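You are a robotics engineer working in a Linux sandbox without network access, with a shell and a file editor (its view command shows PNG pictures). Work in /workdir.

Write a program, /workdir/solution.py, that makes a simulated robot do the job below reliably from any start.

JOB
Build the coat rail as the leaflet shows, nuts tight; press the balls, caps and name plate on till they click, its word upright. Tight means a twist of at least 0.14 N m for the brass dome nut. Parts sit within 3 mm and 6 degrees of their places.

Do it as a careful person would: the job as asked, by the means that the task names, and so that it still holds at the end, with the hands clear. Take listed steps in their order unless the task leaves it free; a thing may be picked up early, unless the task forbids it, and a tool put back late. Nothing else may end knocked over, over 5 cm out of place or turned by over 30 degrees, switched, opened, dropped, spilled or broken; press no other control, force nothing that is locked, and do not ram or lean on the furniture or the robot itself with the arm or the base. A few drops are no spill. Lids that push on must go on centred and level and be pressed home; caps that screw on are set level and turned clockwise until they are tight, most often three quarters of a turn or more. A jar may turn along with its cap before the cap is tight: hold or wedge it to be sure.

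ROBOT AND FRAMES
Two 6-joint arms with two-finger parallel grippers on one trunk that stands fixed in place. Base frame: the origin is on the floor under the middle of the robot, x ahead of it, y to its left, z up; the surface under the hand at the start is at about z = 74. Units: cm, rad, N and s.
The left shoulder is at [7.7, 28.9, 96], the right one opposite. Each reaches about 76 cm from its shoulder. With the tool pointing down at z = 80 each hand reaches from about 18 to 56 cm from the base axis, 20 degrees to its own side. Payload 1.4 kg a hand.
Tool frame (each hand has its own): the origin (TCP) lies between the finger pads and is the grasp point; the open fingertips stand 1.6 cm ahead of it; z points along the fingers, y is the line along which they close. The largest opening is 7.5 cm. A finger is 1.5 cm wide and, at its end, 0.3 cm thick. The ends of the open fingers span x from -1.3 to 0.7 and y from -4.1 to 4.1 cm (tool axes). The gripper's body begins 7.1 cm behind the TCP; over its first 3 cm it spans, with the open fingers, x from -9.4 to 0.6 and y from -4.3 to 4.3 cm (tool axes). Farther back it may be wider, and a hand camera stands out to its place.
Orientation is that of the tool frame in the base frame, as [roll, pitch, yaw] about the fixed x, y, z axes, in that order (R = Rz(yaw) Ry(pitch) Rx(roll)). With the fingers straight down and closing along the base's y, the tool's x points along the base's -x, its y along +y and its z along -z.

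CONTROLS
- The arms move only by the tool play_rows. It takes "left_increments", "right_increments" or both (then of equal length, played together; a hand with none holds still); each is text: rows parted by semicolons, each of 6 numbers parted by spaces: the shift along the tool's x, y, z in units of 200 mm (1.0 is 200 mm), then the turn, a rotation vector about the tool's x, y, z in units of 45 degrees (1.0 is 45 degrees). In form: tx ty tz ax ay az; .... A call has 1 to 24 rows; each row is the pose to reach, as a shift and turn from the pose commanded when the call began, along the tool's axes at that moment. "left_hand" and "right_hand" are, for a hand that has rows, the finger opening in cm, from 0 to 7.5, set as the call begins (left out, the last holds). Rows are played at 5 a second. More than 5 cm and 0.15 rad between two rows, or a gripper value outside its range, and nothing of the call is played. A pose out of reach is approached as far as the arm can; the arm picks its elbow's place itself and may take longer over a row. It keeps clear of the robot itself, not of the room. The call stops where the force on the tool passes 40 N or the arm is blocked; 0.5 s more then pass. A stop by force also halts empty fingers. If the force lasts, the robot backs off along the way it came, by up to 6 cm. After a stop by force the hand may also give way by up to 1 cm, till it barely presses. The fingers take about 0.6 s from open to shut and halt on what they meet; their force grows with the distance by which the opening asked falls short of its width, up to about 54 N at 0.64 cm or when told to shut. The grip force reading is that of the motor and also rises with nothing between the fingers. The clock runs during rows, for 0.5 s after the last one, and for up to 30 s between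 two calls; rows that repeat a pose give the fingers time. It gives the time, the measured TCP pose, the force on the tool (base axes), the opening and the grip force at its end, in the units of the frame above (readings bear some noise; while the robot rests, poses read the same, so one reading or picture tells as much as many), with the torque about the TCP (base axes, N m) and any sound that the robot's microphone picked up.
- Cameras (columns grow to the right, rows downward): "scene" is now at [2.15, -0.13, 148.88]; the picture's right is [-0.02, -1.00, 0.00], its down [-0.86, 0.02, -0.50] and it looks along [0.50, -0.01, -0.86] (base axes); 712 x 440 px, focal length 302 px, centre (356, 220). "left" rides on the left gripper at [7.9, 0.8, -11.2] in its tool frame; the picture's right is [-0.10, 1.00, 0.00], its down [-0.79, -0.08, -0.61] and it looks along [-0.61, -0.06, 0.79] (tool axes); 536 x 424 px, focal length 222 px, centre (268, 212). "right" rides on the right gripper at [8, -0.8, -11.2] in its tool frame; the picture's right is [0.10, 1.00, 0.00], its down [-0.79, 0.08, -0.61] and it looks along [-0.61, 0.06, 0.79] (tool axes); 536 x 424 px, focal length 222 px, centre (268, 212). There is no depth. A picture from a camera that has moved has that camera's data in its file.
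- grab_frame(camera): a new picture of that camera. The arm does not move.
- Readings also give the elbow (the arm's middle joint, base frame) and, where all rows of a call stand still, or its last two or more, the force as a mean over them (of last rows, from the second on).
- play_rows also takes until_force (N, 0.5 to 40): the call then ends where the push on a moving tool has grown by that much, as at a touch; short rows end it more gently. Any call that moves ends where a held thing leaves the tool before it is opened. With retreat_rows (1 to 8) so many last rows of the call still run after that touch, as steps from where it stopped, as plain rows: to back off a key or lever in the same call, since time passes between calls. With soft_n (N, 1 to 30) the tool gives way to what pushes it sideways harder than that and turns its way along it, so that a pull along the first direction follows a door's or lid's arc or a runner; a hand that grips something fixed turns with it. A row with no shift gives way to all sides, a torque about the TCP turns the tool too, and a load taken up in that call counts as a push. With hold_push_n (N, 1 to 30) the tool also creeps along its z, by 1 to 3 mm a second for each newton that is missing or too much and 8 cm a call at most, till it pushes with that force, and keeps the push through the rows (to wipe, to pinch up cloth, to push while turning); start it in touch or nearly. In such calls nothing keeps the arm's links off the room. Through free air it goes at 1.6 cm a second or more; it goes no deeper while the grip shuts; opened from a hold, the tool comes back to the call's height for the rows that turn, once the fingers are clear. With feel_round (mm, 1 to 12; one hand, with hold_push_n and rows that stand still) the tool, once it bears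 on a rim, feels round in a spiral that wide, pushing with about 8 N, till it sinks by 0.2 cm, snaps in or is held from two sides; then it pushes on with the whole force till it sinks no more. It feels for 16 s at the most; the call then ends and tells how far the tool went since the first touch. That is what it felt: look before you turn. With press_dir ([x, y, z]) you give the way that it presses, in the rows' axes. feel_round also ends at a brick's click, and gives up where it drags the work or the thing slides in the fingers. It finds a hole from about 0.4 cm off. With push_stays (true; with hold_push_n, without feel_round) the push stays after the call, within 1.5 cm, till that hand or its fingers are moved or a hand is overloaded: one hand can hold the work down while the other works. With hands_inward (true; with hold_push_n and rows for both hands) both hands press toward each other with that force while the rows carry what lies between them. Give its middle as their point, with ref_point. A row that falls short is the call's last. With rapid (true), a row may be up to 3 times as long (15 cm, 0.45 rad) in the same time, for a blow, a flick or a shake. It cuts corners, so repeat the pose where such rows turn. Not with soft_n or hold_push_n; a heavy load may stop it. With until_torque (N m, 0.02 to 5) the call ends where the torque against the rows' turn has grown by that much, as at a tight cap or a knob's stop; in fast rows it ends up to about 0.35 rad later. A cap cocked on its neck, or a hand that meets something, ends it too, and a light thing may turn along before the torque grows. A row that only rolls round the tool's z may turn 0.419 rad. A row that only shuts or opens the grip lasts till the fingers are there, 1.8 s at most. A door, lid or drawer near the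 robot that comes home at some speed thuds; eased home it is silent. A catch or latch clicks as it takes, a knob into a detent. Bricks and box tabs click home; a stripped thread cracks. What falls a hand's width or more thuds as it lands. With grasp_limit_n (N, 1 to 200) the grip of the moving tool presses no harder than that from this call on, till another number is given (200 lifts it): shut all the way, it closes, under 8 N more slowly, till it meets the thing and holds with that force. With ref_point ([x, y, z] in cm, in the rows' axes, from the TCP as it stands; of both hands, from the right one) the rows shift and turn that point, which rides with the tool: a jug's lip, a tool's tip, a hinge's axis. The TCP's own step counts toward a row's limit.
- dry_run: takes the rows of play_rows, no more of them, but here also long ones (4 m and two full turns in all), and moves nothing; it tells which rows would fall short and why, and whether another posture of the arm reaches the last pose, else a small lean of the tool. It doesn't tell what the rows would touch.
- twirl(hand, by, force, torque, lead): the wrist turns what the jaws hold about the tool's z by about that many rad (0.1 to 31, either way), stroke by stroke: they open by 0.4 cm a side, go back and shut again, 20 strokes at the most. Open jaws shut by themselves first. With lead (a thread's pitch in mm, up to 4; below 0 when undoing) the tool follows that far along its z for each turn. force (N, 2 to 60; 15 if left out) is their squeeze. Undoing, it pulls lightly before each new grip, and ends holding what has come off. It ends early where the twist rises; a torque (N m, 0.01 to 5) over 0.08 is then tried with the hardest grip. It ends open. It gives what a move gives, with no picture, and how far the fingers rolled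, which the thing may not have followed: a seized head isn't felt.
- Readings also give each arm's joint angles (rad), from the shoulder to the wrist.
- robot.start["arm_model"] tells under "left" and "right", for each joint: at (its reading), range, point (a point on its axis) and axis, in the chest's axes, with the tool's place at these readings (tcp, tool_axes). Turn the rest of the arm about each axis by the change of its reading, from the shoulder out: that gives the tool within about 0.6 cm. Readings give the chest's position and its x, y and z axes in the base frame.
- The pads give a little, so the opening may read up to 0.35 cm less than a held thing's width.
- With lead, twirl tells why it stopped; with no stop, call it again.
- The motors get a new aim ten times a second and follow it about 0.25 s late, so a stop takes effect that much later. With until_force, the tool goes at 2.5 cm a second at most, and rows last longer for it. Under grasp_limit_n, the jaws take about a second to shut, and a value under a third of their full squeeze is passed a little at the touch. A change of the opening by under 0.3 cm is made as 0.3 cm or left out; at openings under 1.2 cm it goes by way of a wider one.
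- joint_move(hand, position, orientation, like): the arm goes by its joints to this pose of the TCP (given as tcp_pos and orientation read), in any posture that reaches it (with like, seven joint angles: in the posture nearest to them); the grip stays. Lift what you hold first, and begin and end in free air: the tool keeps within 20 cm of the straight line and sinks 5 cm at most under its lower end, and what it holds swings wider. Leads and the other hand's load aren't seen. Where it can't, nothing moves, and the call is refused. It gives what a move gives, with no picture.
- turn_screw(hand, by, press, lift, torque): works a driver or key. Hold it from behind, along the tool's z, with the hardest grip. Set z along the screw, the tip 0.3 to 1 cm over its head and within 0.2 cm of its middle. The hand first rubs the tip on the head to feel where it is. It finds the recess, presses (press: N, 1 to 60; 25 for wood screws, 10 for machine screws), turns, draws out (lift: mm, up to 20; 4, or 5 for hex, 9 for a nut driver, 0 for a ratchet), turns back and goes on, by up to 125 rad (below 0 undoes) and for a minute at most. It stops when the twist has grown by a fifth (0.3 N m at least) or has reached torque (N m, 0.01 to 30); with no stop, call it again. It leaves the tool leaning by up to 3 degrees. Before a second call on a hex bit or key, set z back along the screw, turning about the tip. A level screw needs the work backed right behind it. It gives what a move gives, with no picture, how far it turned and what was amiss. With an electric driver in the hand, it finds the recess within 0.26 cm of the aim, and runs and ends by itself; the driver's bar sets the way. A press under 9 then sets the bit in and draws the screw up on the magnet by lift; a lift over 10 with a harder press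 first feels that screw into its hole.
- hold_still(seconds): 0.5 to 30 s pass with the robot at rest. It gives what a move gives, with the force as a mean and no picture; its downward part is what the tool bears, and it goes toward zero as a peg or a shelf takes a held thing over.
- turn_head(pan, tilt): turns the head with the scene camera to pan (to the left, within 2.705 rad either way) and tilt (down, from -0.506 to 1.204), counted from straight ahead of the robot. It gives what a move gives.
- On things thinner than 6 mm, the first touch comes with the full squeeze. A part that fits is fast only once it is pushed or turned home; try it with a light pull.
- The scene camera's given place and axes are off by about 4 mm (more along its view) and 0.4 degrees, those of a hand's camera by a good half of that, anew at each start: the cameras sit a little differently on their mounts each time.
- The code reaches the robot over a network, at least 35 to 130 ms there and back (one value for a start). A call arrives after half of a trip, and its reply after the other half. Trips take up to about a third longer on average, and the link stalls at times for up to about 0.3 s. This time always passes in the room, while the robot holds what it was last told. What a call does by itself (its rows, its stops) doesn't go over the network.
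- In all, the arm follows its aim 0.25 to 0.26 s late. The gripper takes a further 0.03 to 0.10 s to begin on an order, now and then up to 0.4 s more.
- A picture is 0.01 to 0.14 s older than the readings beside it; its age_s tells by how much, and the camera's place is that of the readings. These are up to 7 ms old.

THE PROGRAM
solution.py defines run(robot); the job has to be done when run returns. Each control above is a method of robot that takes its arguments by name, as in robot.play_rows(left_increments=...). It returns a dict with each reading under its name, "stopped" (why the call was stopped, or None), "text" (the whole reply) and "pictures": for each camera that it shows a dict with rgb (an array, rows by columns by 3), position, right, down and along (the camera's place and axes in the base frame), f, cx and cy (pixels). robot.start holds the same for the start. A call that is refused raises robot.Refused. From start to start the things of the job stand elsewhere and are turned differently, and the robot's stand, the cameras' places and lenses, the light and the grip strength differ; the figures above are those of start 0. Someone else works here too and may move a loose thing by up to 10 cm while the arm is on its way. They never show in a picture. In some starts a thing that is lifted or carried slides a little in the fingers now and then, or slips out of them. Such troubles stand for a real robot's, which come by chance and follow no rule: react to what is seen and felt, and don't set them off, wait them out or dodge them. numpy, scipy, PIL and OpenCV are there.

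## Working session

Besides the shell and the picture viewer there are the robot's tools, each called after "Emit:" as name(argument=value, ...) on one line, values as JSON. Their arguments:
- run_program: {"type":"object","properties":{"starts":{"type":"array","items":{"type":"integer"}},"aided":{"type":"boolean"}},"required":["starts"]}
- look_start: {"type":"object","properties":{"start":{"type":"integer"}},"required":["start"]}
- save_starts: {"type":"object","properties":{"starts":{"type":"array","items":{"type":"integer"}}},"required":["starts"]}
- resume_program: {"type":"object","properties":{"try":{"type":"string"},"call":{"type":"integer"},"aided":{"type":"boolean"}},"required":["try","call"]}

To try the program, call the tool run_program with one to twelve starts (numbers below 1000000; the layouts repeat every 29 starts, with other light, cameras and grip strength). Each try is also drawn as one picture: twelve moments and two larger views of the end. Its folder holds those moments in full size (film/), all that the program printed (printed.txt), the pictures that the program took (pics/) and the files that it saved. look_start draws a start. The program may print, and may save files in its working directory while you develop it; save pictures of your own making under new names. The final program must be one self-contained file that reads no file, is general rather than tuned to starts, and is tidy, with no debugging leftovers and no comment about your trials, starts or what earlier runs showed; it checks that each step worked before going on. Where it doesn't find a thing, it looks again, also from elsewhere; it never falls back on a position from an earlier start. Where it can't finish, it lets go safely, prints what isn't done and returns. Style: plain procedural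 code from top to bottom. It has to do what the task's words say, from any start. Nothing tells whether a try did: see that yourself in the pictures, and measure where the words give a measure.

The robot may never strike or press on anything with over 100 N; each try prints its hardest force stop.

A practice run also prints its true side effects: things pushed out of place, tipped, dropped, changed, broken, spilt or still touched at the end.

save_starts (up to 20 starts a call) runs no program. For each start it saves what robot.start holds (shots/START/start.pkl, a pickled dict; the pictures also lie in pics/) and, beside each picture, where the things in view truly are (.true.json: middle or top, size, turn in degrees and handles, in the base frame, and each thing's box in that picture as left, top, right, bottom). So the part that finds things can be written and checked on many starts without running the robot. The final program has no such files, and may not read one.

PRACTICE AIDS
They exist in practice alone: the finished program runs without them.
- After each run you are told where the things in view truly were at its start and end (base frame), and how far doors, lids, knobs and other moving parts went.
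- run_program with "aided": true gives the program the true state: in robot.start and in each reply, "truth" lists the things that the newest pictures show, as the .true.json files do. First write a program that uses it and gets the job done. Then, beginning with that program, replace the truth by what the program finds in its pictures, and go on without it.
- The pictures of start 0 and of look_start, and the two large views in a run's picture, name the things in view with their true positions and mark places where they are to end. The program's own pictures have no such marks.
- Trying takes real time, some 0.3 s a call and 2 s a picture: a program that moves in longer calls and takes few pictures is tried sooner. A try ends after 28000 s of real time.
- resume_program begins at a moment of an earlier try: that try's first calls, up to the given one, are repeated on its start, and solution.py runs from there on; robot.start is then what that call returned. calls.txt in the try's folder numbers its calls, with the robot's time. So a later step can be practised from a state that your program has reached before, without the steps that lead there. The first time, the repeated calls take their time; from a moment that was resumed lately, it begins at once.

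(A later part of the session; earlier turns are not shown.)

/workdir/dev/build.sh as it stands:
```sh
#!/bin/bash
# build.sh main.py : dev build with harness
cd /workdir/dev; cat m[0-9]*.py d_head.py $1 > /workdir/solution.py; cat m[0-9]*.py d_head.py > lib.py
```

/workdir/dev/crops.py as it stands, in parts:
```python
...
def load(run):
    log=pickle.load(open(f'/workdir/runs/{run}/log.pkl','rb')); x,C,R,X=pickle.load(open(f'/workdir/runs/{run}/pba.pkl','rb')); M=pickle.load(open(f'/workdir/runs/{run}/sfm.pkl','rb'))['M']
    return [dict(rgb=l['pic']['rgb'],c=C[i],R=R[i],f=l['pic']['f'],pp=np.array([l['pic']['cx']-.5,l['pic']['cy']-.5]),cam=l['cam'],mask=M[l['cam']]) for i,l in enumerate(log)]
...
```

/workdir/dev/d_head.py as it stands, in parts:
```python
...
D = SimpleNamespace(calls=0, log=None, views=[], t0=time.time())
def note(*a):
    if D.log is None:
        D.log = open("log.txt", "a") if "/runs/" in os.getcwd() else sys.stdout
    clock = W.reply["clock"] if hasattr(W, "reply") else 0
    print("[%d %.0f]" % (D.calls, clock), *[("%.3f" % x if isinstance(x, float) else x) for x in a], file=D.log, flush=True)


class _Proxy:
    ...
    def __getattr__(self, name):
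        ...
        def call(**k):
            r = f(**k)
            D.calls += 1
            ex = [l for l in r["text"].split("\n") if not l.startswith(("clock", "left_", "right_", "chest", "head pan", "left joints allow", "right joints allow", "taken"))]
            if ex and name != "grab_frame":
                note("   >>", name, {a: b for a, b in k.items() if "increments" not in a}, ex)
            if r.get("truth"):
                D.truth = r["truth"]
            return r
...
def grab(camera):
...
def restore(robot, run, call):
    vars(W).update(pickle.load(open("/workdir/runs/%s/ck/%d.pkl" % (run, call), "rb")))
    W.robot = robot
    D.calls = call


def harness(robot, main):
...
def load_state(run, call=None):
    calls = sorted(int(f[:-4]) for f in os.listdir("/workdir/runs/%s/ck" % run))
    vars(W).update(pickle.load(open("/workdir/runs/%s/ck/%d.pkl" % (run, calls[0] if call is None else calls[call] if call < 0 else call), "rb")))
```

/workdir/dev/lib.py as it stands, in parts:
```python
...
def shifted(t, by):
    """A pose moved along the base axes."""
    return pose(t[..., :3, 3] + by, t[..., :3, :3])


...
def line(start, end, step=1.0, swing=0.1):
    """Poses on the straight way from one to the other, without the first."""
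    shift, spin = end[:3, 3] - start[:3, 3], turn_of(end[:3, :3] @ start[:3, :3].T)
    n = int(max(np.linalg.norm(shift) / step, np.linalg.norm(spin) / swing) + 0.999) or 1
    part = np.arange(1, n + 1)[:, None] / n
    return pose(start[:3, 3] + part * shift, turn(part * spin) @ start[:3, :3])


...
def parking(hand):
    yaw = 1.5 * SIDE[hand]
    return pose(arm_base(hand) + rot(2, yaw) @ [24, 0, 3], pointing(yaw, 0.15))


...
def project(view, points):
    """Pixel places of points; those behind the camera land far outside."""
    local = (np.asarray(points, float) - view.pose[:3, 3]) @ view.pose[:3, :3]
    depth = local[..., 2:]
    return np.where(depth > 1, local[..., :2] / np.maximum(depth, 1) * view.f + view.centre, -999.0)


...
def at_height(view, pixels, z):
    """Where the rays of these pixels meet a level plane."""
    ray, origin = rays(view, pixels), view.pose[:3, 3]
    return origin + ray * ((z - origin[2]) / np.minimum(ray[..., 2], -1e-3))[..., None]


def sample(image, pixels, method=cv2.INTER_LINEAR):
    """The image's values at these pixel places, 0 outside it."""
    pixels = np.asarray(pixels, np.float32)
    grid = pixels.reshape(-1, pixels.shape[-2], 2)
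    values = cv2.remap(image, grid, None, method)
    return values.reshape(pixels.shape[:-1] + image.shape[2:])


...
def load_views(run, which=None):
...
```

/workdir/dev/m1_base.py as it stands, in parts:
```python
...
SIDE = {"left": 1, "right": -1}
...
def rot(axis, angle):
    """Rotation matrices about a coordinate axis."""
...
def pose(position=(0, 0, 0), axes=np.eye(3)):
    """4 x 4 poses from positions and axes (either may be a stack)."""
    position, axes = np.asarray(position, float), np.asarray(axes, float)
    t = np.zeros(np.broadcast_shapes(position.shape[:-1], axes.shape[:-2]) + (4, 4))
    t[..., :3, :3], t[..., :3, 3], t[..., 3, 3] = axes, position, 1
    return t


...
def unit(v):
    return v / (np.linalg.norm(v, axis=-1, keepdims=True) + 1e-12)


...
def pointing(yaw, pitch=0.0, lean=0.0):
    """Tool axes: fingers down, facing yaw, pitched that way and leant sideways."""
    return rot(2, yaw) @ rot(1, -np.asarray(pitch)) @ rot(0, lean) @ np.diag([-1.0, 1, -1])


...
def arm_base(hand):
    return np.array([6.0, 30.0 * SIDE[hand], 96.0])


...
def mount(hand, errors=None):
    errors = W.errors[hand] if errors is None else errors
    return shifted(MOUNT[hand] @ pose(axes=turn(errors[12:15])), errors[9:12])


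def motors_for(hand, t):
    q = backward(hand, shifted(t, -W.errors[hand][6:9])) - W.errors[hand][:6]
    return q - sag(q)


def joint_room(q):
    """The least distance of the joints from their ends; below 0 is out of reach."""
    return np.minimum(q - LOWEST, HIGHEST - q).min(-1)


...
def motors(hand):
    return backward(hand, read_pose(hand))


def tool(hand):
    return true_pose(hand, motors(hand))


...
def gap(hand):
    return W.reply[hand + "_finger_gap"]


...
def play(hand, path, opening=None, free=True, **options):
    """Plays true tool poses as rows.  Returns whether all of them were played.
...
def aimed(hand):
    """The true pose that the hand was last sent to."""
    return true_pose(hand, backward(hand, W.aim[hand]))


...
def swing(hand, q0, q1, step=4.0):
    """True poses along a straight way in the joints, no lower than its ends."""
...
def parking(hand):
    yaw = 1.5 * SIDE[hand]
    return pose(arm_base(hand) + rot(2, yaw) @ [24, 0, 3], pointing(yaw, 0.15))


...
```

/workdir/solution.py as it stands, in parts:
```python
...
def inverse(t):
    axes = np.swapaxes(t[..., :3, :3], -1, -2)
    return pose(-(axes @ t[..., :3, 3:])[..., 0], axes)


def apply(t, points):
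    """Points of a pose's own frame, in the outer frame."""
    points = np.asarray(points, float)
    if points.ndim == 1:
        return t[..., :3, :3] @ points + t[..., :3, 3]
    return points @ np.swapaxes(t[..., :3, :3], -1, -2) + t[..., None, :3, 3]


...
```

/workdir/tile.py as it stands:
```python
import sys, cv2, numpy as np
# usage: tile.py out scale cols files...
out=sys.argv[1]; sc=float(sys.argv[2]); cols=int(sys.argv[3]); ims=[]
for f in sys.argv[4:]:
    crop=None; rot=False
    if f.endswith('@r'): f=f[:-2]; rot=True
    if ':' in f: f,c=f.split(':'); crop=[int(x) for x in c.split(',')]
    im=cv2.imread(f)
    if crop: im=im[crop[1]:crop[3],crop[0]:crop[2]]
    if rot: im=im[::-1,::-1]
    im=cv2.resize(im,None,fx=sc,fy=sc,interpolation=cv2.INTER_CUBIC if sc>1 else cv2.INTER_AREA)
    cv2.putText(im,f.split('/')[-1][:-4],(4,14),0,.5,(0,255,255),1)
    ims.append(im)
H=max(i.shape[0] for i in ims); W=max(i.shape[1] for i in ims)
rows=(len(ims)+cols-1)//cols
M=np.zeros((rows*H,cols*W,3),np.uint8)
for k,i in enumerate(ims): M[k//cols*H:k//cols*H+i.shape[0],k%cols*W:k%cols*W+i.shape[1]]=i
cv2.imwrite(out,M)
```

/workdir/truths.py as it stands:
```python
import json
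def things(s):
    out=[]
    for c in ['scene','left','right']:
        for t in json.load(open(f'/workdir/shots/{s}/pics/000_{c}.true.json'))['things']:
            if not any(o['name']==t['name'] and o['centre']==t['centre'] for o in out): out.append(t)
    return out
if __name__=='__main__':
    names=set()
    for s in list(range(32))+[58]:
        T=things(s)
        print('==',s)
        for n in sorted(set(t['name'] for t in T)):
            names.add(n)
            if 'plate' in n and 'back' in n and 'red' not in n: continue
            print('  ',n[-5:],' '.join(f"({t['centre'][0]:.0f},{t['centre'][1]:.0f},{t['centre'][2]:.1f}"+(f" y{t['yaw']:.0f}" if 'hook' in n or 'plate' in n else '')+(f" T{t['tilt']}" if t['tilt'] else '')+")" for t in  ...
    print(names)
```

```bash
cd /workdir; python3 tile.py v/all_a.png 0.5 5 $(for s in $(seq 0 14); do echo shots/$s/pics/000_scene.png; done); python3 tile.py v/all_b.png 0.5 5 $(for s in $(seq 15 28); do echo shots/$s/pics/000_scene.png; done); python3 tile.py v/p4.png 1 2 runs/008_start{0,2,9,10}/pics/00[5-7]_scene.png
```

```text
(no output)
```

View /workdir/v/all_a.png

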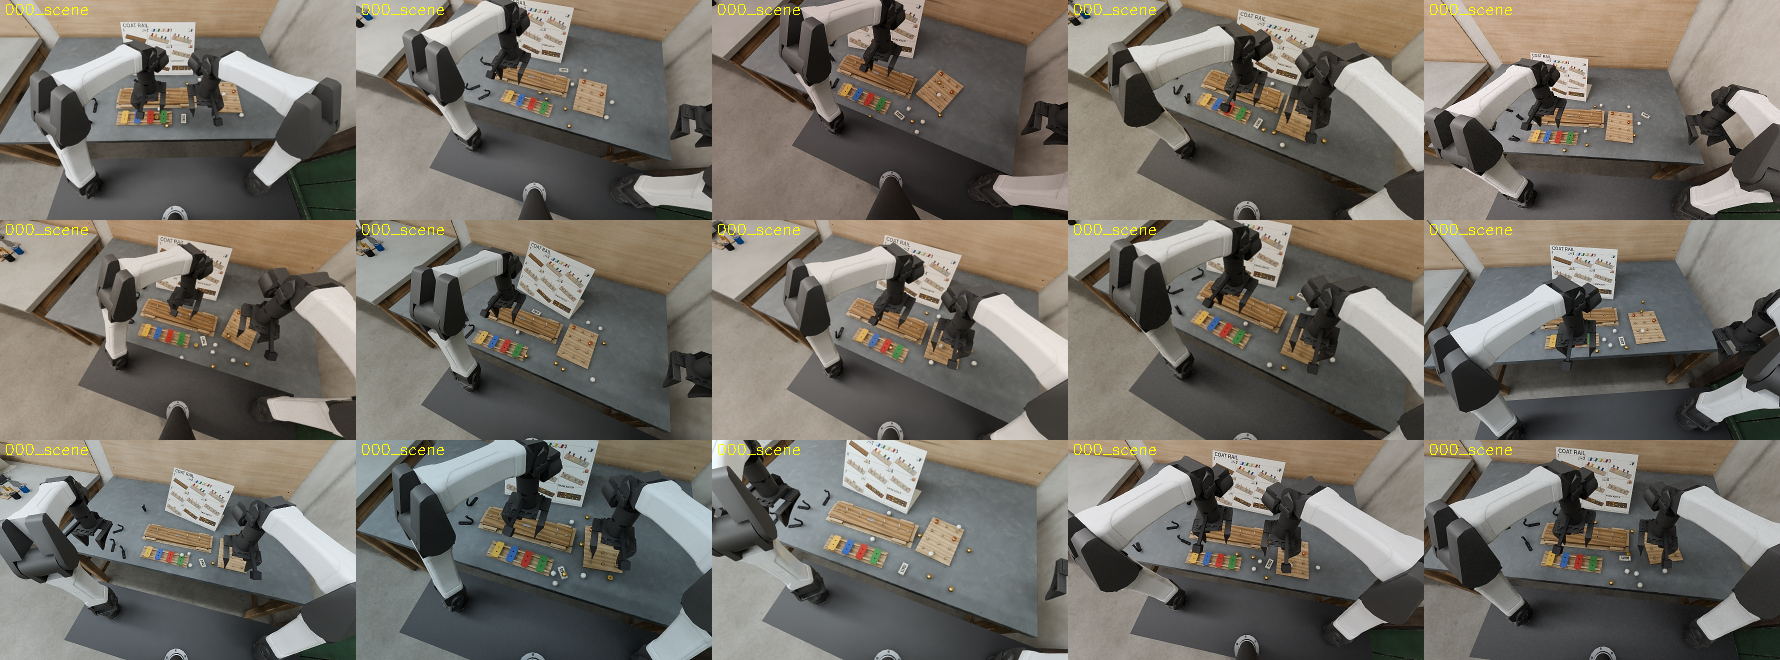

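View /workdir/v/p4.png

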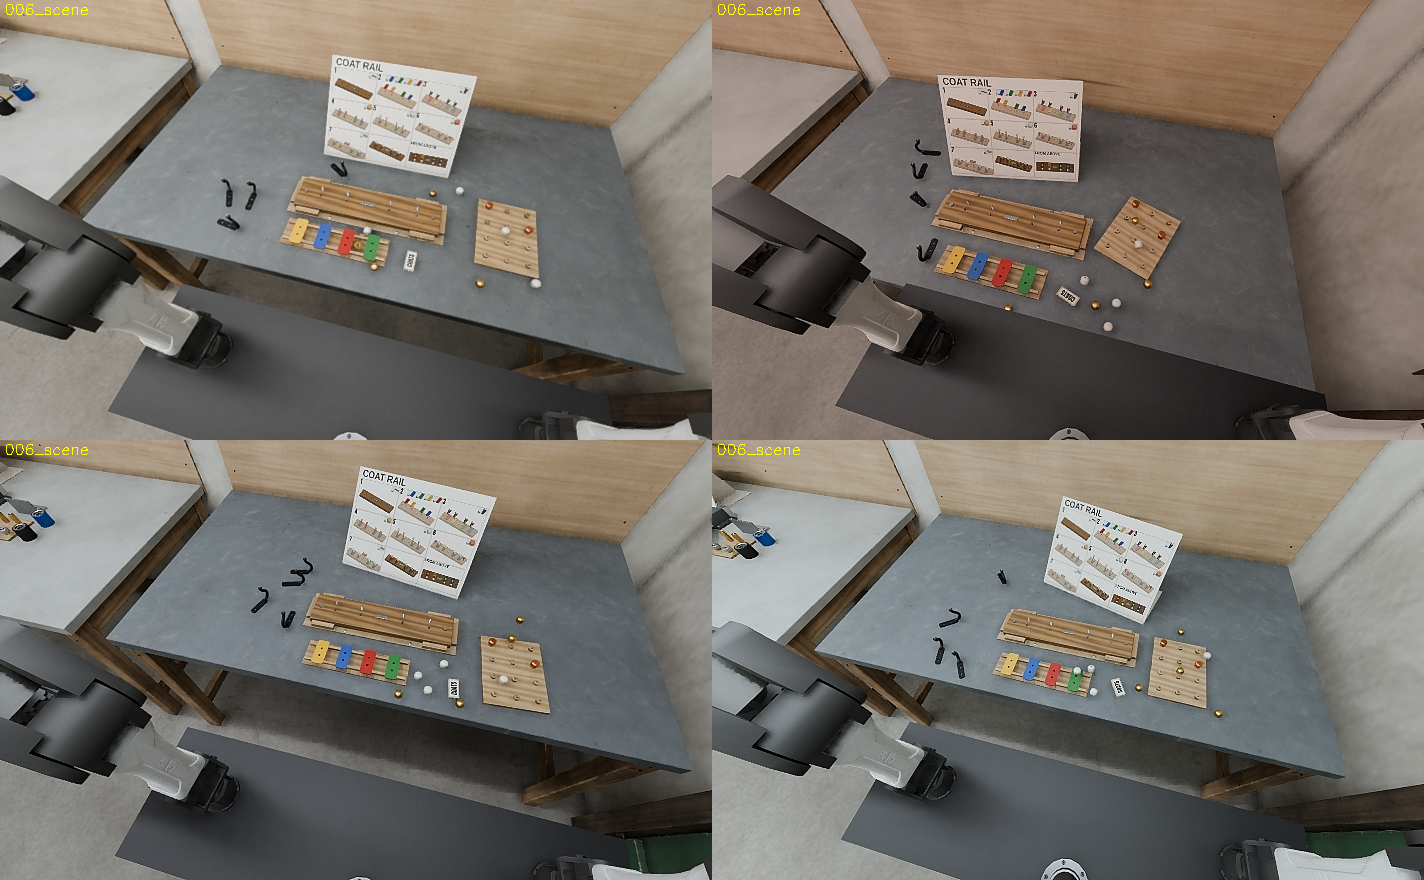

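```bash
cd /workdir; python3 tile.py v/p4z.png 4 2 runs/008_start0/pics/006_scene.png:320,50,490,185 runs/008_start2/pics/006_scene.png:215,60,385,195 runs/008_start9/pics/006_scene.png:335,22,505,165 runs/008_start10/pics/006_scene.png:320,50,490,190
```

```text
(no output)
```

View /workdir/v/p4z.png

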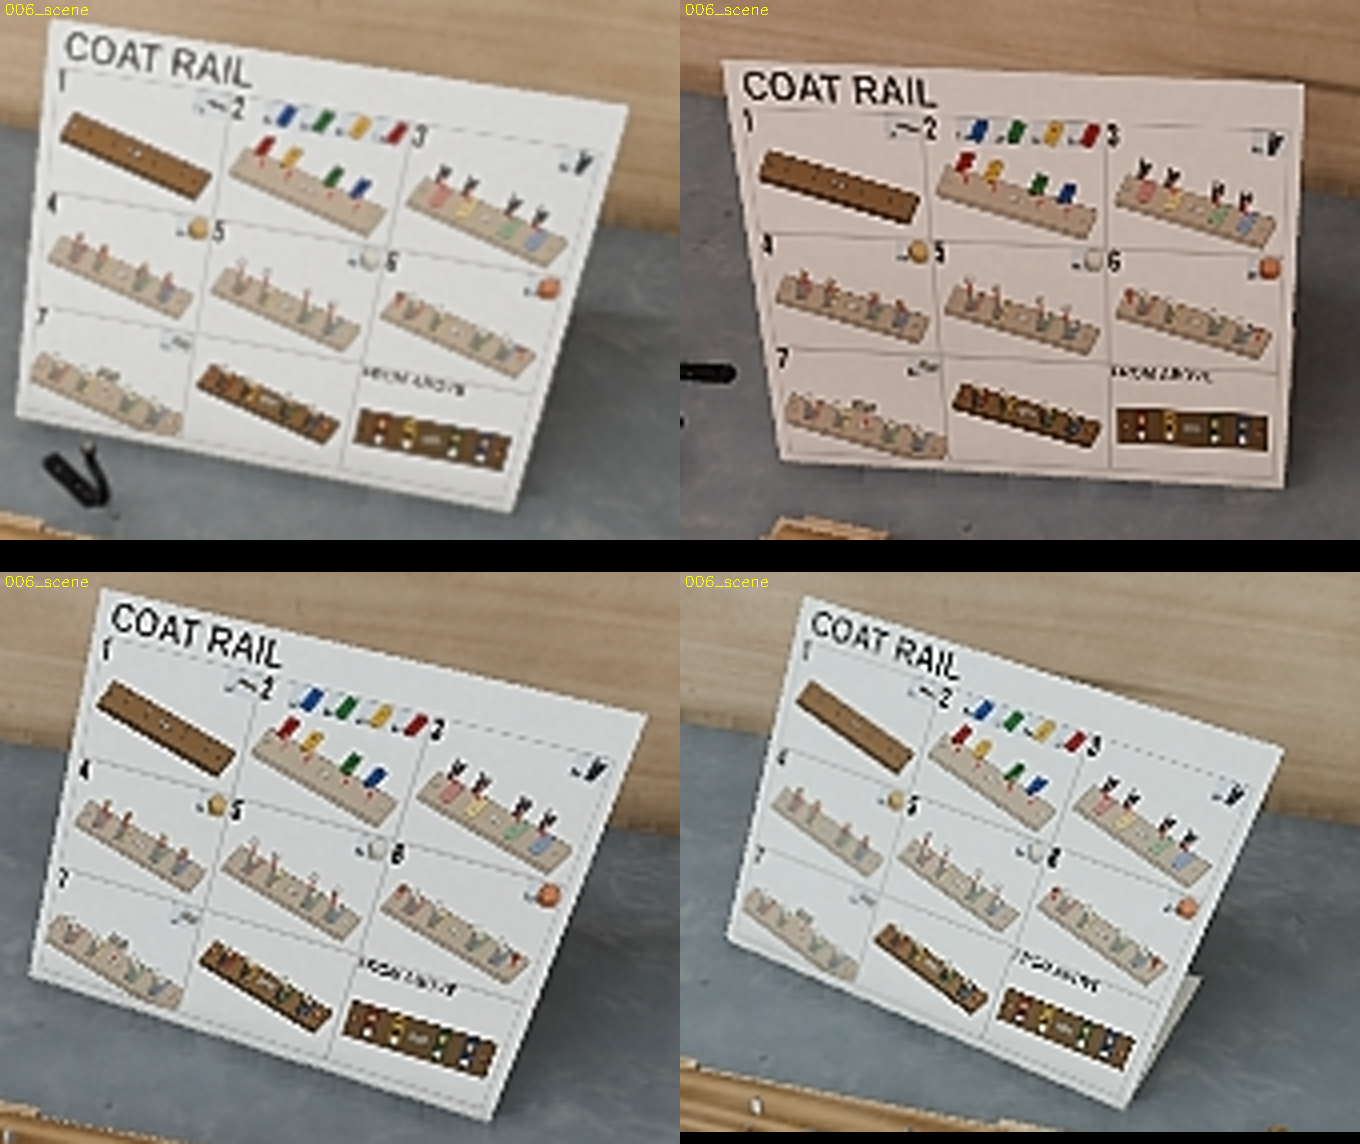

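```bash
cd /workdir/dev; export OMP_NUM_THREADS=1 OPENBLAS_NUM_THREADS=1; cat t1.py; cat > t2.py <<'E'
from lib import *
v=load_views('008_start2',[0])[0]
print(at_height(v,np.array([[1275-712,137],[1315-712,392],[886-712,76],[905-712,285]]),74))
v=load_views('008_start0',[0])[0]
print(at_height(v,np.array([[612,128],[684,372],[220,65],[82,225]]),74))
for s in range(29):
    st=pickle.load(open(f'/workdir/shots/{s}/start.pkl','rb'))
    print(s,np.round(st['left_tcp_pos']),np.round(st['left_orientation'],1),np.round(st['right_tcp_pos']),np.round(st['right_orientation'],1),np.round(st['right_elbow']),np.round(st['head pan, tilt'],2))
E
python3 t2.py; grep -n "stop\|block" ../runs/008_start2/log.txt | cut -c1-250 | head -5
```

```text
from lib import *
def sview(pic):
    v=SimpleNamespace(camera='scene',rgb=pic['rgb'],f=pic['f'],centre=np.array([pic['cx'],pic['cy']])-.5)
    v.given=v.pose=pose(pic['position'],Rotation.from_matrix(np.c_[pic['right'],pic['down'],pic['along']]).as_matrix()); return v
from importlib.machinery import SourceFileLoader
things=SourceFileLoader('t','/workdir/truths.py').load_module().things
if __name__=='__main__':
  for s in range(0,32,2):
    v=sview(pickle.load(open(f'/workdir/shots/{s}/start.pkl','rb'))['pictures']['scene'])
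    g=level_grid(pose([48,10,74]),18,45,.5); im=sample(v.rgb,project(v,g)).reshape(-1,3).astype(float)
    m=(im.max(1)-im.min(1)<.22*im.max(1))&(im.max(1)>70)&(im.max(1)<175); w=np.median(im[m],0)
    out=[]
    for n in('red','yellow','green','blue'):
        t=[t for t in things(s) if t['name'].startswith(n)]
        if t: out.append((sample(v.rgb,project(v,[np.add(t[0]['centre'],[2.6,0,.2])]))[0]/w).round(2))
    print(s,w,*out, round(v.f))
[[101.75  -50.23   74.   ]
 [ 18.615 -49.497  74.   ]
 [101.56  109.777  74.   ]
 [ 18.28   50.808  74.   ]]
[[110.012 -67.944  74.   ]
 [ 27.653 -68.36   74.   ]
 [109.137  88.542  74.   ]
 [ 26.334  88.317  74.   ]]
0 [32.  9. 97.] [-3.1  0.   3.1] [ 31. -12.  97.] [-3.1 -0.  -3.1] [ 14. -25. 121.] [-0.02  1.04]
1 [ 33.  22. 100.] [3.1 0.  3.1] [ 27. -44.  99.] [-3.1  0.   3.1] [ 10. -32. 122.] [0.3  1.14]
2 [33. 21. 97.] [-3.1  0.   3.1] [ 29. -41.  96.] [-3.1 -0.   3.1] [ 10. -32. 122.] [0.4 1.2]
3 [29. 16. 99.] [ 3.1 -0.   3.1] [ 27.  -6. 101.] [-3.1  0.   3.1] [ 13. -23. 121.] [0.39 1.08]
4 [ 31.  24. 102.] [3.1 0.  3.1] [ 29. -41.  96.] [-3.1 -0.   3.1] [ 10. -32. 122.] [0.06 0.91]
5 [32.  9. 97.] [-3.1  0.   3.1] [ 28. -18. 101.] [-3.1 -0.   3.1] [  9. -28. 122.] [0.31 1.12]
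6 [33. 29. 97.] [3.1 0.  3.1] [ 31. -37.  96.] [-3.1 -0.   3.1] [ 11. -31. 122.] [0.41 1.01]
7 [29. 16. 99.] [-3.1  0.   3.1] [27. -6. 97.] [ 3.1  0.  -3.1] [ 13. -24. 121.] [0.44 1.06]
8 [31. 24. 99.] [3.1 0.  3.1] [27. -5. 97.] [ 3.1  0.  -3.1] [ 13. -23. 121.] [0.47 1.08]
9 [ 26.   7. 101.] [-3.1  0.   3.1] [ 23. -50.  97.] [-3.1 -0.   3.1] [  9. -33. 122.] [-0.06  0.96]
10 [ 27.  45. 100.] [ 3.1  0.  -3.1] [ 30. -14. 101.] [ 3.1  0.  -3.1] [ 12. -26. 122.] [0.24 1.  ]
11 [ 30.  14. 101.] [-3.1  0.   3.1] [ 31. -12.  97.] [ 3.1  0.  -3.1] [ 14. -25. 121.] [0.3  1.09]
12 [ 22.  50. 101.] [ 3.1 -0.  -3.1] [ 29. -41.  96.] [-3.1 -0.   3.1] [ 10. -32. 122.] [0.37 1.09]
13 [ 28.  19. 103.] [ 3.1 -0.   3.1] [ 27.  -6. 101.] [-3.1 -0.   3.1] [ 13. -23. 121.] [0.18 1.09]
14 [30. 14. 99.] [3.1 0.  3.1] [ 30. -14.  97.] [ 3.1  0.  -3.1] [ 13. -26. 122.] [0.11 1.08]
15 [ 28.  18. 102.] [3.1 0.  3.1] [27. -5. 99.] [ 3.1  0.  -3.1] [ 13. -23. 121.] [0.18 1.11]
16 [23. 49. 99.] [ 3.1  0.  -3.1] [ 26.  -8. 100.] [-3.1  0.  -3.1] [ 12. -25. 122.] [0.52 1.13]
17 [32.  9. 97.] [-3.1  0.   3.1] [ 30. -15.  97.] [ 3.1  0.  -3.1] [ 12. -27. 122.] [0.25 1.1 ]
18 [ 30.  13. 101.] [-3.1 -0.   3.1] [ 28. -44. 101.] [-3.1 -0.   3.1] [ 10. -32. 122.] [0.21 1.09]
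19 [31. 12. 97.] [-3.1  0.   3.1] [ 30. -15.  97.] [ 3.1 -0.   3.1] [ 12. -27. 122.] [0.3 1.1]
20 [35. 18. 97.] [-3.1  0.   3.1] [ 26. -46.  97.] [-3.1  0.   3.1] [ 10. -32. 122.] [0.12 1.04]
21 [35. 27. 97.] [ 3.1  0.  -3.1] [32. -9. 97.] [ 3.1  0.  -3.1] [ 16. -23. 120.] [0.12 1.03]
22 [27.  6. 97.] [-3.1  0.   3.1] [ 32. -28. 101.] [3.1 0.  3.1] [ 11. -30. 122.] [-0.    1.05]
23 [33. 22. 97.] [3.1 0.  3.1] [ 31. -11.  97.] [ 3.1  0.  -3.1] [ 14. -25. 121.] [0.12 1.2 ]
24 [ 29.  16. 103.] [-3.1 -0.   3.1] [ 31. -12.  99.] [-3.1 -0.  -3.1] [ 14. -25. 121.] [0.37 1.1 ]
25 [35. 19. 97.] [-3.1  0.   3.1] [ 28. -43. 100.] [-3.1  0.   3.1] [ 10. -32. 122.] [0.11 1.2 ]
26 [27.  5. 97.] [-3.1  0.   3.1] [ 34. -28.  97.] [ 3.1  0.  -3.1] [ 13. -30. 122.] [0.27 1.09]
27 [30. 39. 96.] [ 3.1 -0.  -3.1] [ 31. -24.  97.] [3.1 0.  3.1] [ 11. -29. 122.] [0.08 1.04]
28 [32. 10. 97.] [3.1 0.  3.1] [ 33. -21.  97.] [ 3.1 -0.  -3.1] [ 14. -28. 122.] [0.16 1.11]
1:[2 3]    >> play_rows {} ['the right forearm leant on something, up to 38 N', 'hardest press of base, trunk or arm so far: 36 N', 'stops so far: 1', 'stopped in row 11 (right hand): the arm was blocked (forearm on something outside); the commanded 
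2:[3 6]    >> turn_head {'pan': 0.25, 'tilt': 1.0} ['the right forearm leant on something, up to 8 N', 'hardest press of base, trunk or arm so far: 36 N', 'stops so far: 1']
3:[4 7]    >> hold_still {'seconds': 0.5} ['the right forearm leant on something, up to 8 N', 'hardest press of base, trunk or arm so far: 36 N', 'stops so far: 1']
5:[6 7]    >> play_rows {} ['the right forearm leant on something, up to 9 N', 'hardest press of base, trunk or arm so far: 36 N', 'stops so far: 1']
6:[8 11]    >> play_rows {} ['the right forearm leant on something, up to 8 N', 'hardest press of base, trunk or arm so far: 36 N', 'stops so far: 1']
```

```bash
cd /workdir/dev; export OMP_NUM_THREADS=1 OPENBLAS_NUM_THREADS=1; ls ../runs/008_start0/ck
python3 - <<'E'
import re
s=open('m1_base.py').read()
s=s.replace('''    yaw = 1.5 * SIDE[hand]
    return pose(arm_base(hand) + rot(2, yaw) @ [24, 0, 3], pointing(yaw, 0.15))''','''    """A pose that leaves the head's view free.  A wall stands close on the right."""
    yaw = 1.5 if hand == "left" else -0.45
    return pose(arm_base(hand) + rot(2, yaw) @ [22, 0, 2], pointing(yaw, 0.1))''')
open('m1_base.py','w').write(s)
s=open('d_head.py').read()
s=s.replace('''"right joints allow", "taken"))]''','''"right joints allow", "taken", "hardest press", "stops so far"))]''')
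open('d_head.py','w').write(s)
E
cat > e4.py <<'E'
def go(hand, t, opening=None):
    q = motors_for(hand, t)
    if joint_room(q) < 0.02:
        note("unreachable", hand, q); return False
    path = swing(hand, motors(hand), q)
    play(hand, np.r_[path, path[-1:], path[-1:]], opening)
    return True

def look_pose(hand, at, yaw, pitch, dist):
    axes = pointing(yaw, pitch)
    cam = pose(axes=axes) @ mount(hand)
    ray = unit(cam[:3, 2] - 0.5 * cam[:3, 1])
    return pose(at - ray * dist - cam[:3, 3], axes)

def main(robot):
    restore(robot, "008_start0", CALL)
    P = np.array([36., 12, 88])
    go("left", pose(P, pointing(-0.5)))
    D.tag = "own"
    for g in (0, 1.0, 1.8, 2.6, 3.4, 4.5, 6, 7.5):
        play("left", [aimed("left")] * 5, g); grab("left"); note(g, gap("left"))
    go("right", look_pose("right", P + [0, 0, 7], 1.1, 0.35, 29))
    for g in (2.0, 7.5):
        for roll in np.linspace(-1.9, 1.9, 9):
            base = pose(P, pointing(-0.5)) @ pose([-4.4, 0, 0])
            go("left", base @ pose(axes=rot(2, roll)) @ pose([4.4, 0, 0]), g)
            D.tag = "hull"
            v = grab("right"); D.views[-1].update(other=tool("left"), ogap=gap("left"))
            v = grab("scene"); D.views[-1].update(other=tool("left"), ogap=gap("left"))
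    go("right", look_pose("right", P + [0, 0, 1], 1.1, 0.2, 23))
    for g in (0, 2.0):
        for roll in np.linspace(-1.9, 1.9, 7):
            go("left", pose(P + [0, 0, 3], pointing(-0.5) @ rot(2, roll)), g)
            D.tag = "near"
            v = grab("right"); D.views[-1].update(other=tool("left"), ogap=gap("left"))

def run(robot):
    harness(robot, main)
E
C=$(ls ../runs/008_start0/ck | head -1 | sed 's/.pkl//'); sed -i "s/CALL/$C/" e4.py; ./build.sh e4.py
python3 - <<'E'
exec(open('/workdir/solution.py').read())
load_state('008_start0')
P = np.array([36., 12, 88])
for t in (look_pose("right", P + [0, 0, 7], 1.1, 0.35, 29),look_pose("right", P + [0, 0, 1], 1.1, 0.2, 23)): print(t[:3,3],motors_for('right',t))
print(motors_for('left',pose(P, pointing(-0.5))), motors('left'), motors('right'))
E
```

```text
65.pkl
[ 34.183   8.89  111.867] [ 0.904  0.808 -0.005  1.802 -0.054 -0.143]
[ 36.273  13.287 100.677] [ 0.933  1.04  -0.005  1.717 -0.02  -0.123]
[-0.547  0.493  1.563  1.039  0.014 -0.056] [ 1.499 -0.096  1.851  1.218 -0.001  0.004] [-1.509 -0.101  1.849  1.229 -0.002 -0.002]
```

```bash
cd /workdir/dev; export OMP_NUM_THREADS=1 OPENBLAS_NUM_THREADS=1; cat > t2.py <<'E'
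exec(open('/workdir/solution.py').read())
load_state('008_start0')
P = np.array([42., 6, 93])
L=pose(P,pointing(-0.9,1.25))
print(motors_for('left',L), L[:3,2])
for at,d in ((apply(L,[-2,0,-6]),27),(apply(L,[0,0,-1]),20)):
  for yaw in (.7,.9,1.1):
    for pitch in (.5,.7,.9):
        t=look_pose('right',at,yaw,pitch,d); q=motors_for('right',t); c=(t@mount('right'))[:3,3]
        print(d,yaw,pitch,t[:3,3],round(joint_room(q),2),round(np.degrees(np.arccos(unit(at-c)@L[:3,2]))), apply(inverse(L),t[:3,3]))
E
python3 t2.py
```

```text
[-0.455  0.059  2.466 -0.656  0.435  0.141] [ 0.59  -0.743 -0.315]
27 0.7 0.5 [ 35.022   7.07  111.394] -0.4 78 [-15.824  -4.801 -10.712]
27 0.7 0.7 [ 32.876   5.262 110.15 ] 0.36 81 [-14.669  -7.606 -10.242]
27 0.7 0.9 [ 30.962   3.65  108.373] 0.7 84 [-13.006 -10.108  -9.612]
27 0.9 0.5 [ 35.673   6.366 111.394] -0.4 85 [-16.125  -4.728  -9.804]
27 0.9 0.7 [ 33.929   4.169 110.15 ] 0.38 89 [-15.146  -7.46   -8.807]
27 0.9 0.9 [ 32.374   2.208 108.373] 0.68 94 [-13.639  -9.898  -7.707]
27 1.1 0.5 [ 36.452   5.807 111.394] -0.4 92 [-16.416  -4.466  -8.929]
27 1.1 0.7 [ 35.179   3.306 110.15 ] 0.33 97 [-15.604  -7.017  -7.429]
27 1.1 0.9 [ 34.044   1.076 108.373] 0.72 103 [-14.246  -9.293  -5.88 ]
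20 0.7 0.5 [ 40.905   6.85  102.542] -0.41 78 [-8.631 -0.329 -4.287]
20 0.7 0.7 [ 39.508   5.674 102.295] 0.66 81 [-8.413 -2.155 -4.158]
20 0.7 0.9 [ 38.176   4.552 101.69 ] 0.88 84 [-7.855 -3.895 -3.919]
20 0.9 0.5 [ 40.894   6.748 102.542] -0.41 85 [-8.654 -0.401 -4.217]
20 0.9 0.7 [ 39.759   5.317 102.295] 0.66 89 [-8.55  -2.18  -3.745]
20 0.9 0.9 [ 38.676   3.953 101.69 ] 0.88 94 [-8.101 -3.876 -3.179]
20 1.1 0.5 [ 40.903   6.645 102.542] -0.41 92 [-8.681 -0.458 -4.135]
20 1.1 0.7 [ 40.075   5.017 102.295] 0.6 97 [-8.686 -2.119 -3.336]
20 1.1 0.9 [ 39.285   3.465 101.69 ] 0.88 103 [-8.341 -3.702 -2.458]
```

```bash
cd /workdir/dev; python3 - <<'E'
s=open('e4.py').read()
a=s.index('    go("right", look_pose("right", P + [0, 0, 7]'); b=s.index('def run')
s=s[:a]+'''    L = pose([42., 6, 93], pointing(-0.9, 1.25))
    go("left", shifted(tool("left"), [0, 0, 6]))
    go("left", L)
    go("right", parking("right"), 0)
    go("right", look_pose("right", apply(L, [-2, 0, -6]), 0.9, 0.9, 32))
    for g, rolls in ((2.0, np.linspace(-1.9, 1.7, 13)), (7.5, np.linspace(1.7, -1.9, 7))):
        for roll in rolls:
            go("left", L @ pose([-4.4, 0, 0]) @ pose(axes=rot(2, roll)) @ pose([4.4, 0, 0]), g)
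            D.tag = "hull"
            v = grab("right"); D.views[-1].update(other=tool("left"), ogap=gap("left"))
            v = grab("scene"); D.views[-1].update(other=tool("left"), ogap=gap("left"))

'''+s[b:]
open('e4.py','w').write(s)
E
./build.sh e4.py; tail -3 ../runs/008_start0/calls.txt | cut -c1-150
```

```text
63 77.5 s play_rows
64 77.5 s grab_frame
65 81.3 s play_rows
```

Emit:
resume_program(try="008_start0", call=65)

```text
start 0: the program ran to its end; ended at 151 s after 81 calls; force stops 0; side effects: none; picture: runs/009_start0/film.png
truly, at the start (base frame, cm): red back plate middle [40.7, 13.0, 75.7], turned -90.0 degrees; swan neck hook middle [48.6, 45.2, 77.3], turned 95.0 degrees; yellow back plate middle [40.7, 26.9, 75.7], turned -90.0 degrees; swan neck hook middle [66.1, 22.2, 77.3], turned -37.0 degrees; green back plate middle [40.7, 5.9, 75.7], turned -90.0 degrees; swan neck hook middle [47.9, 52.4, 77.3], turned 115.0 degrees; blue back plate middle [40.7, 19.9, 75.7], turned -90.0 degrees; swan neck hook middle [38.1, 47.3, 77.3], turned -8.0 degrees; brass dome nut middle [35.5, 3.9, 75.1], turned 83.0 degrees; white ball middle [55.3, -29.9, 75.9], turned 141.0 degrees; brass dome nut middle [38.0, -23.7, 74.9], turned -32.0 degrees; white ball middle [41.4, -37.6, 75.0], turned -2.0 degrees; brass dome nut middle [64.5, -8.5, 74.9], turned -35.0 degrees; white ball middle [45.9, 8.2, 75.1], turned -93.0 degrees; brass dome nut middle [40.3, 9.9, 75.6], turned 142.0 degrees; white ball middle [67.4, -16.5, 75.0], turned -115.0 degrees
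truly, at the end (base frame, cm): red back plate middle [40.7, 13.0, 75.7], turned -90.0 degrees; swan neck hook middle [48.6, 45.2, 77.3], turned 95.0 degrees; yellow back plate middle [40.7, 26.9, 75.7], turned -90.0 degrees; swan neck hook middle [66.1, 22.2, 77.3], turned -37.0 degrees; green back plate middle [40.7, 5.9, 75.7], turned -90.0 degrees; swan neck hook middle [47.9, 52.4, 77.3], turned 115.0 degrees; blue back plate middle [40.7, 19.9, 75.7], turned -90.0 degrees; swan neck hook middle [38.1, 47.3, 77.3], turned -8.0 degrees; brass dome nut middle [35.5, 3.9, 75.1], turned 83.0 degrees; white ball middle [55.3, -29.9, 75.9], turned 141.0 degrees; brass dome nut middle [38.0, -23.7, 74.9], turned -32.0 degrees; white ball middle [41.4, -37.6, 75.0], turned -2.0 degrees; brass dome nut middle [64.5, -8.5, 74.9], turned -35.0 degrees; white ball middle [45.9, 8.2, 75.1], turned -93.0 degrees; brass dome nut middle [40.3, 9.9, 75.6], turned 142.0 degrees; white ball middle [67.4, -16.5, 75.0], turned -115.0 degrees
```

```bash
cd /workdir/dev; export OMP_NUM_THREADS=1 OPENBLAS_NUM_THREADS=1; cut -c1-200 ../runs/009_start0/log.txt | head -20; cat > t2.py <<'E'
from lib import *
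V=load_views('009_start0')
ims=[]
for v in V:
    if v.tag=='hull' and v.camera=='right':
        im=(255*(v.rgb/255.)**.6).astype('u1').copy()
        p=project(v,apply(v.other,[[0,0,0],[2,0,0],[0,2,0],[0,0,2]]))
        for k,c in enumerate([(255,0,0),(0,255,0),(0,0,255)]): cv2.line(im,tuple(p[0].round().astype(int)),tuple(p[k+1].round().astype(int)),c,1)
        ims.append(im[0:230,130:420])
ims=ims[:20]
M=np.vstack([np.hstack(ims[i:i+5]) for i in range(0,20,5)])
cv2.imwrite('../v/hull.png',M[:,:,::-1])
E
python3 t2.py
```

```text
[68 88] 0 0.000
[70 90] 1.000 1.010
[72 92] 1.800 1.790
[74 94] 2.600 2.610
[76 95] 3.400 3.390
[78 97] 4.500 4.490
[80 99] 6 6.010
[82 101] 7.500 7.490
[146 151] END cpu 1 real 121
```

View /workdir/v/hull.png

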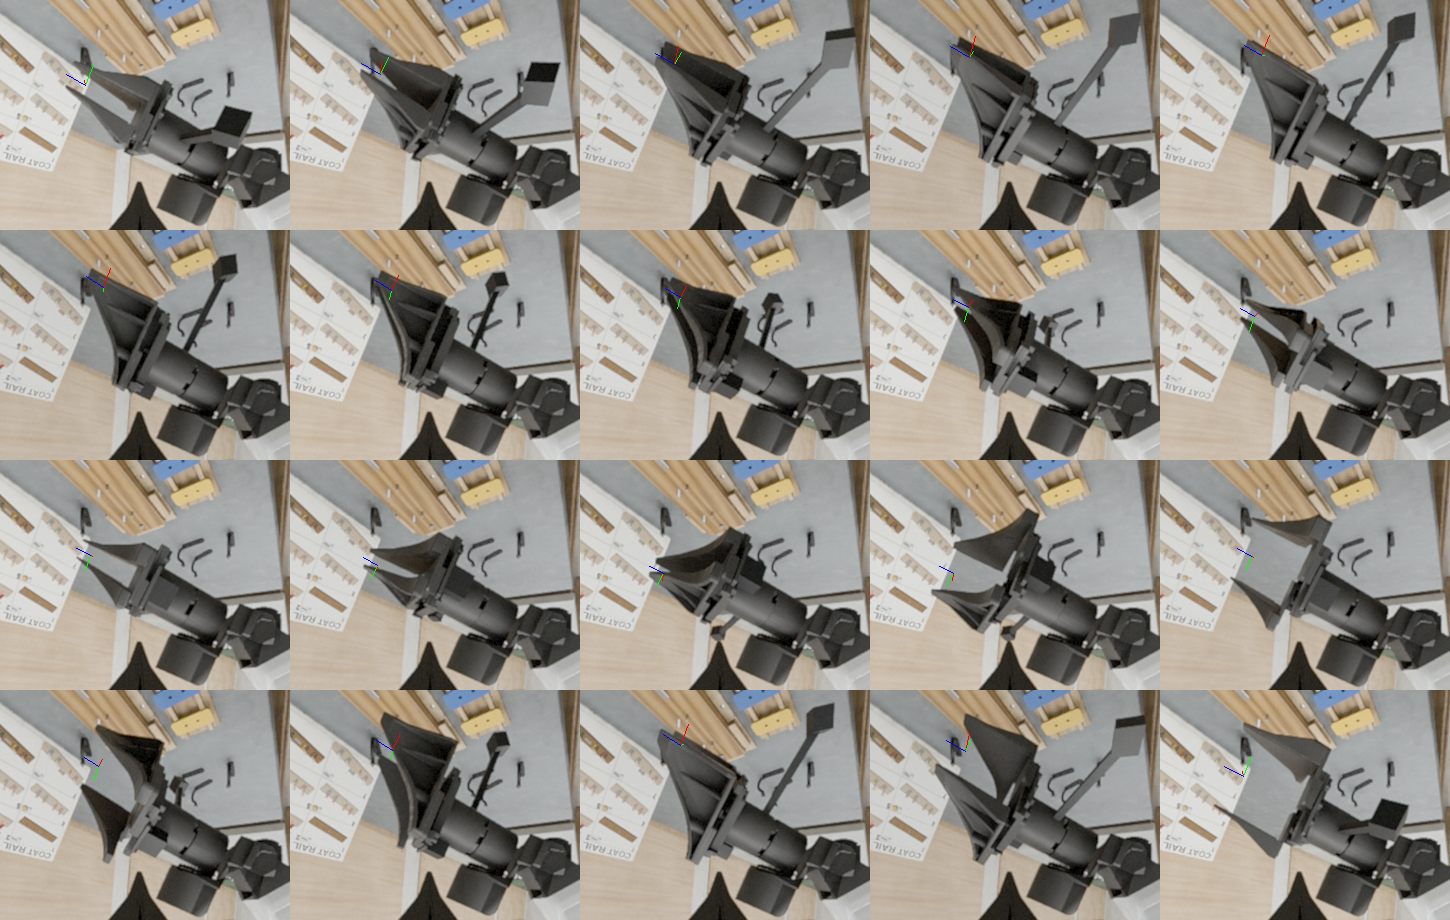

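```bash
cd /workdir/dev; export OMP_NUM_THREADS=1 OPENBLAS_NUM_THREADS=1; cat > dv.py <<'E'
from lib import *
def rect(v,T,ax,ay,rx,ry,sc=30,gam=.6,off=(0,0,0),grid=1):
    """picture redrawn on a plane of frame T; ax -> columns, ay -> rows (vectors in T)"""
    a,b=np.meshgrid(np.arange(rx[0],rx[1],1/sc),np.arange(ry[0],ry[1],1/sc))
    P=apply(T,(a[...,None]*np.array(ax,float)+b[...,None]*np.array(ay,float)+off).reshape(-1,3)).reshape(a.shape+(3,))
    im=(255*(sample(v.rgb,project(v,P),cv2.INTER_CUBIC)/255.)**gam).astype('u1').copy()
    o=im.copy()
    if grid:
      for x in np.arange(np.ceil(rx[0]),rx[1],grid):
        c=int(round((x-rx[0])*sc)); cv2.line(o,(c,0),(c,im.shape[0]),(255,0,0) if x==0 else (0,255,255),1)
        cv2.putText(im,'%g'%x,(c+1,10),0,.33,(255,0,0),1)
      for y in np.arange(np.ceil(ry[0]),ry[1],grid):
        c=int(round((y-ry[0])*sc)); cv2.line(o,(0,c),(im.shape[1],c),(255,0,0) if y==0 else (0,255,255),1)
        cv2.putText(im,'%g'%y,(1,c-1),0,.33,(255,0,0),1)
    return cv2.addWeighted(im,.75,o,.25,0)
def save(name,ims,cols):
    H=max(i.shape[0] for i in ims); Wd=max(i.shape[1] for i in ims); rows=(len(ims)+cols-1)//cols
    M=np.zeros((rows*H,cols*Wd,3),'u1')
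    for k,i in enumerate(ims): M[k//cols*H:k//cols*H+i.shape[0],k%cols*Wd:k%cols*Wd+i.shape[1]]=i if i.ndim==3 else i[...,None]
    cv2.imwrite('/workdir/v/%s.png'%name,M[:,:,::-1])
def sview(pic):
    v=SimpleNamespace(camera='scene',rgb=pic['rgb'],f=pic['f'],centre=np.array([pic['cx'],pic['cy']])-.5)
    v.given=v.pose=pose(pic['position'],Rotation.from_matrix(np.c_[pic['right'],pic['down'],pic['along']]).as_matrix()); return v
from importlib.machinery import SourceFileLoader
things=SourceFileLoader('t','/workdir/truths.py').load_module().things
E
cat > t2.py <<'E'
from dv import *
V=[v for v in load_views('009_start0') if v.tag=='hull' and v.camera=='right']
for i,v in enumerate(V): print(i,apply(inverse(v.other),v.pose[:3,3]),v.ogap)
save('hull',[rect(V[4],V[4].other,[1,0,0],[0,0,1],(-12,12),(-20,3),off=(0,-1,0)),rect(V[10],V[10].other,[0,1,0],[0,0,1],(-12,12),(-20,3),off=(-2,0,0)),
 rect(V[3],V[3].other,[1,0,0],[0,0,1],(-12,12),(-20,3),off=(0,0,0)),rect(V[14],V[14].other,[0,1,0],[0,0,1],(-12,12),(-20,3),off=(-2,0,0))],2)
E
python3 t2.py
```

```text
0 [25.614 -4.371 -3.51 ] 1.99
1 [ 23.358 -12.727  -3.61 ] 1.99
2 [ 18.316 -20.318  -3.699] 1.99
3 [ 11.343 -26.143  -3.617] 1.99
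4 [  2.968 -29.561  -3.642] 1.99
5 [ -6.372 -30.411  -3.585] 1.99
6 [-15.267 -28.426  -3.763] 1.99
7 [-23.182 -23.823  -3.714] 1.99
8 [-29.306 -17.386  -3.596] 1.99
9 [-33.354  -9.405  -3.594] 1.99
10 [-34.884  -0.093  -3.787] 1.99
11 [-33.586   8.851  -3.555] 1.99
12 [-29.67   17.061  -3.516] 1.99
13 [-29.717  17.046  -3.73 ] 7.49
14 [-34.827  -0.045  -3.666] 7.49
15 [-29.349 -17.211  -3.618] 7.49
16 [-15.306 -28.504  -3.494] 7.49
17 [  2.831 -29.539  -3.604] 7.49
18 [ 18.221 -20.452  -3.821] 7.49
19 [25.761 -3.871 -3.676] 7.49
```

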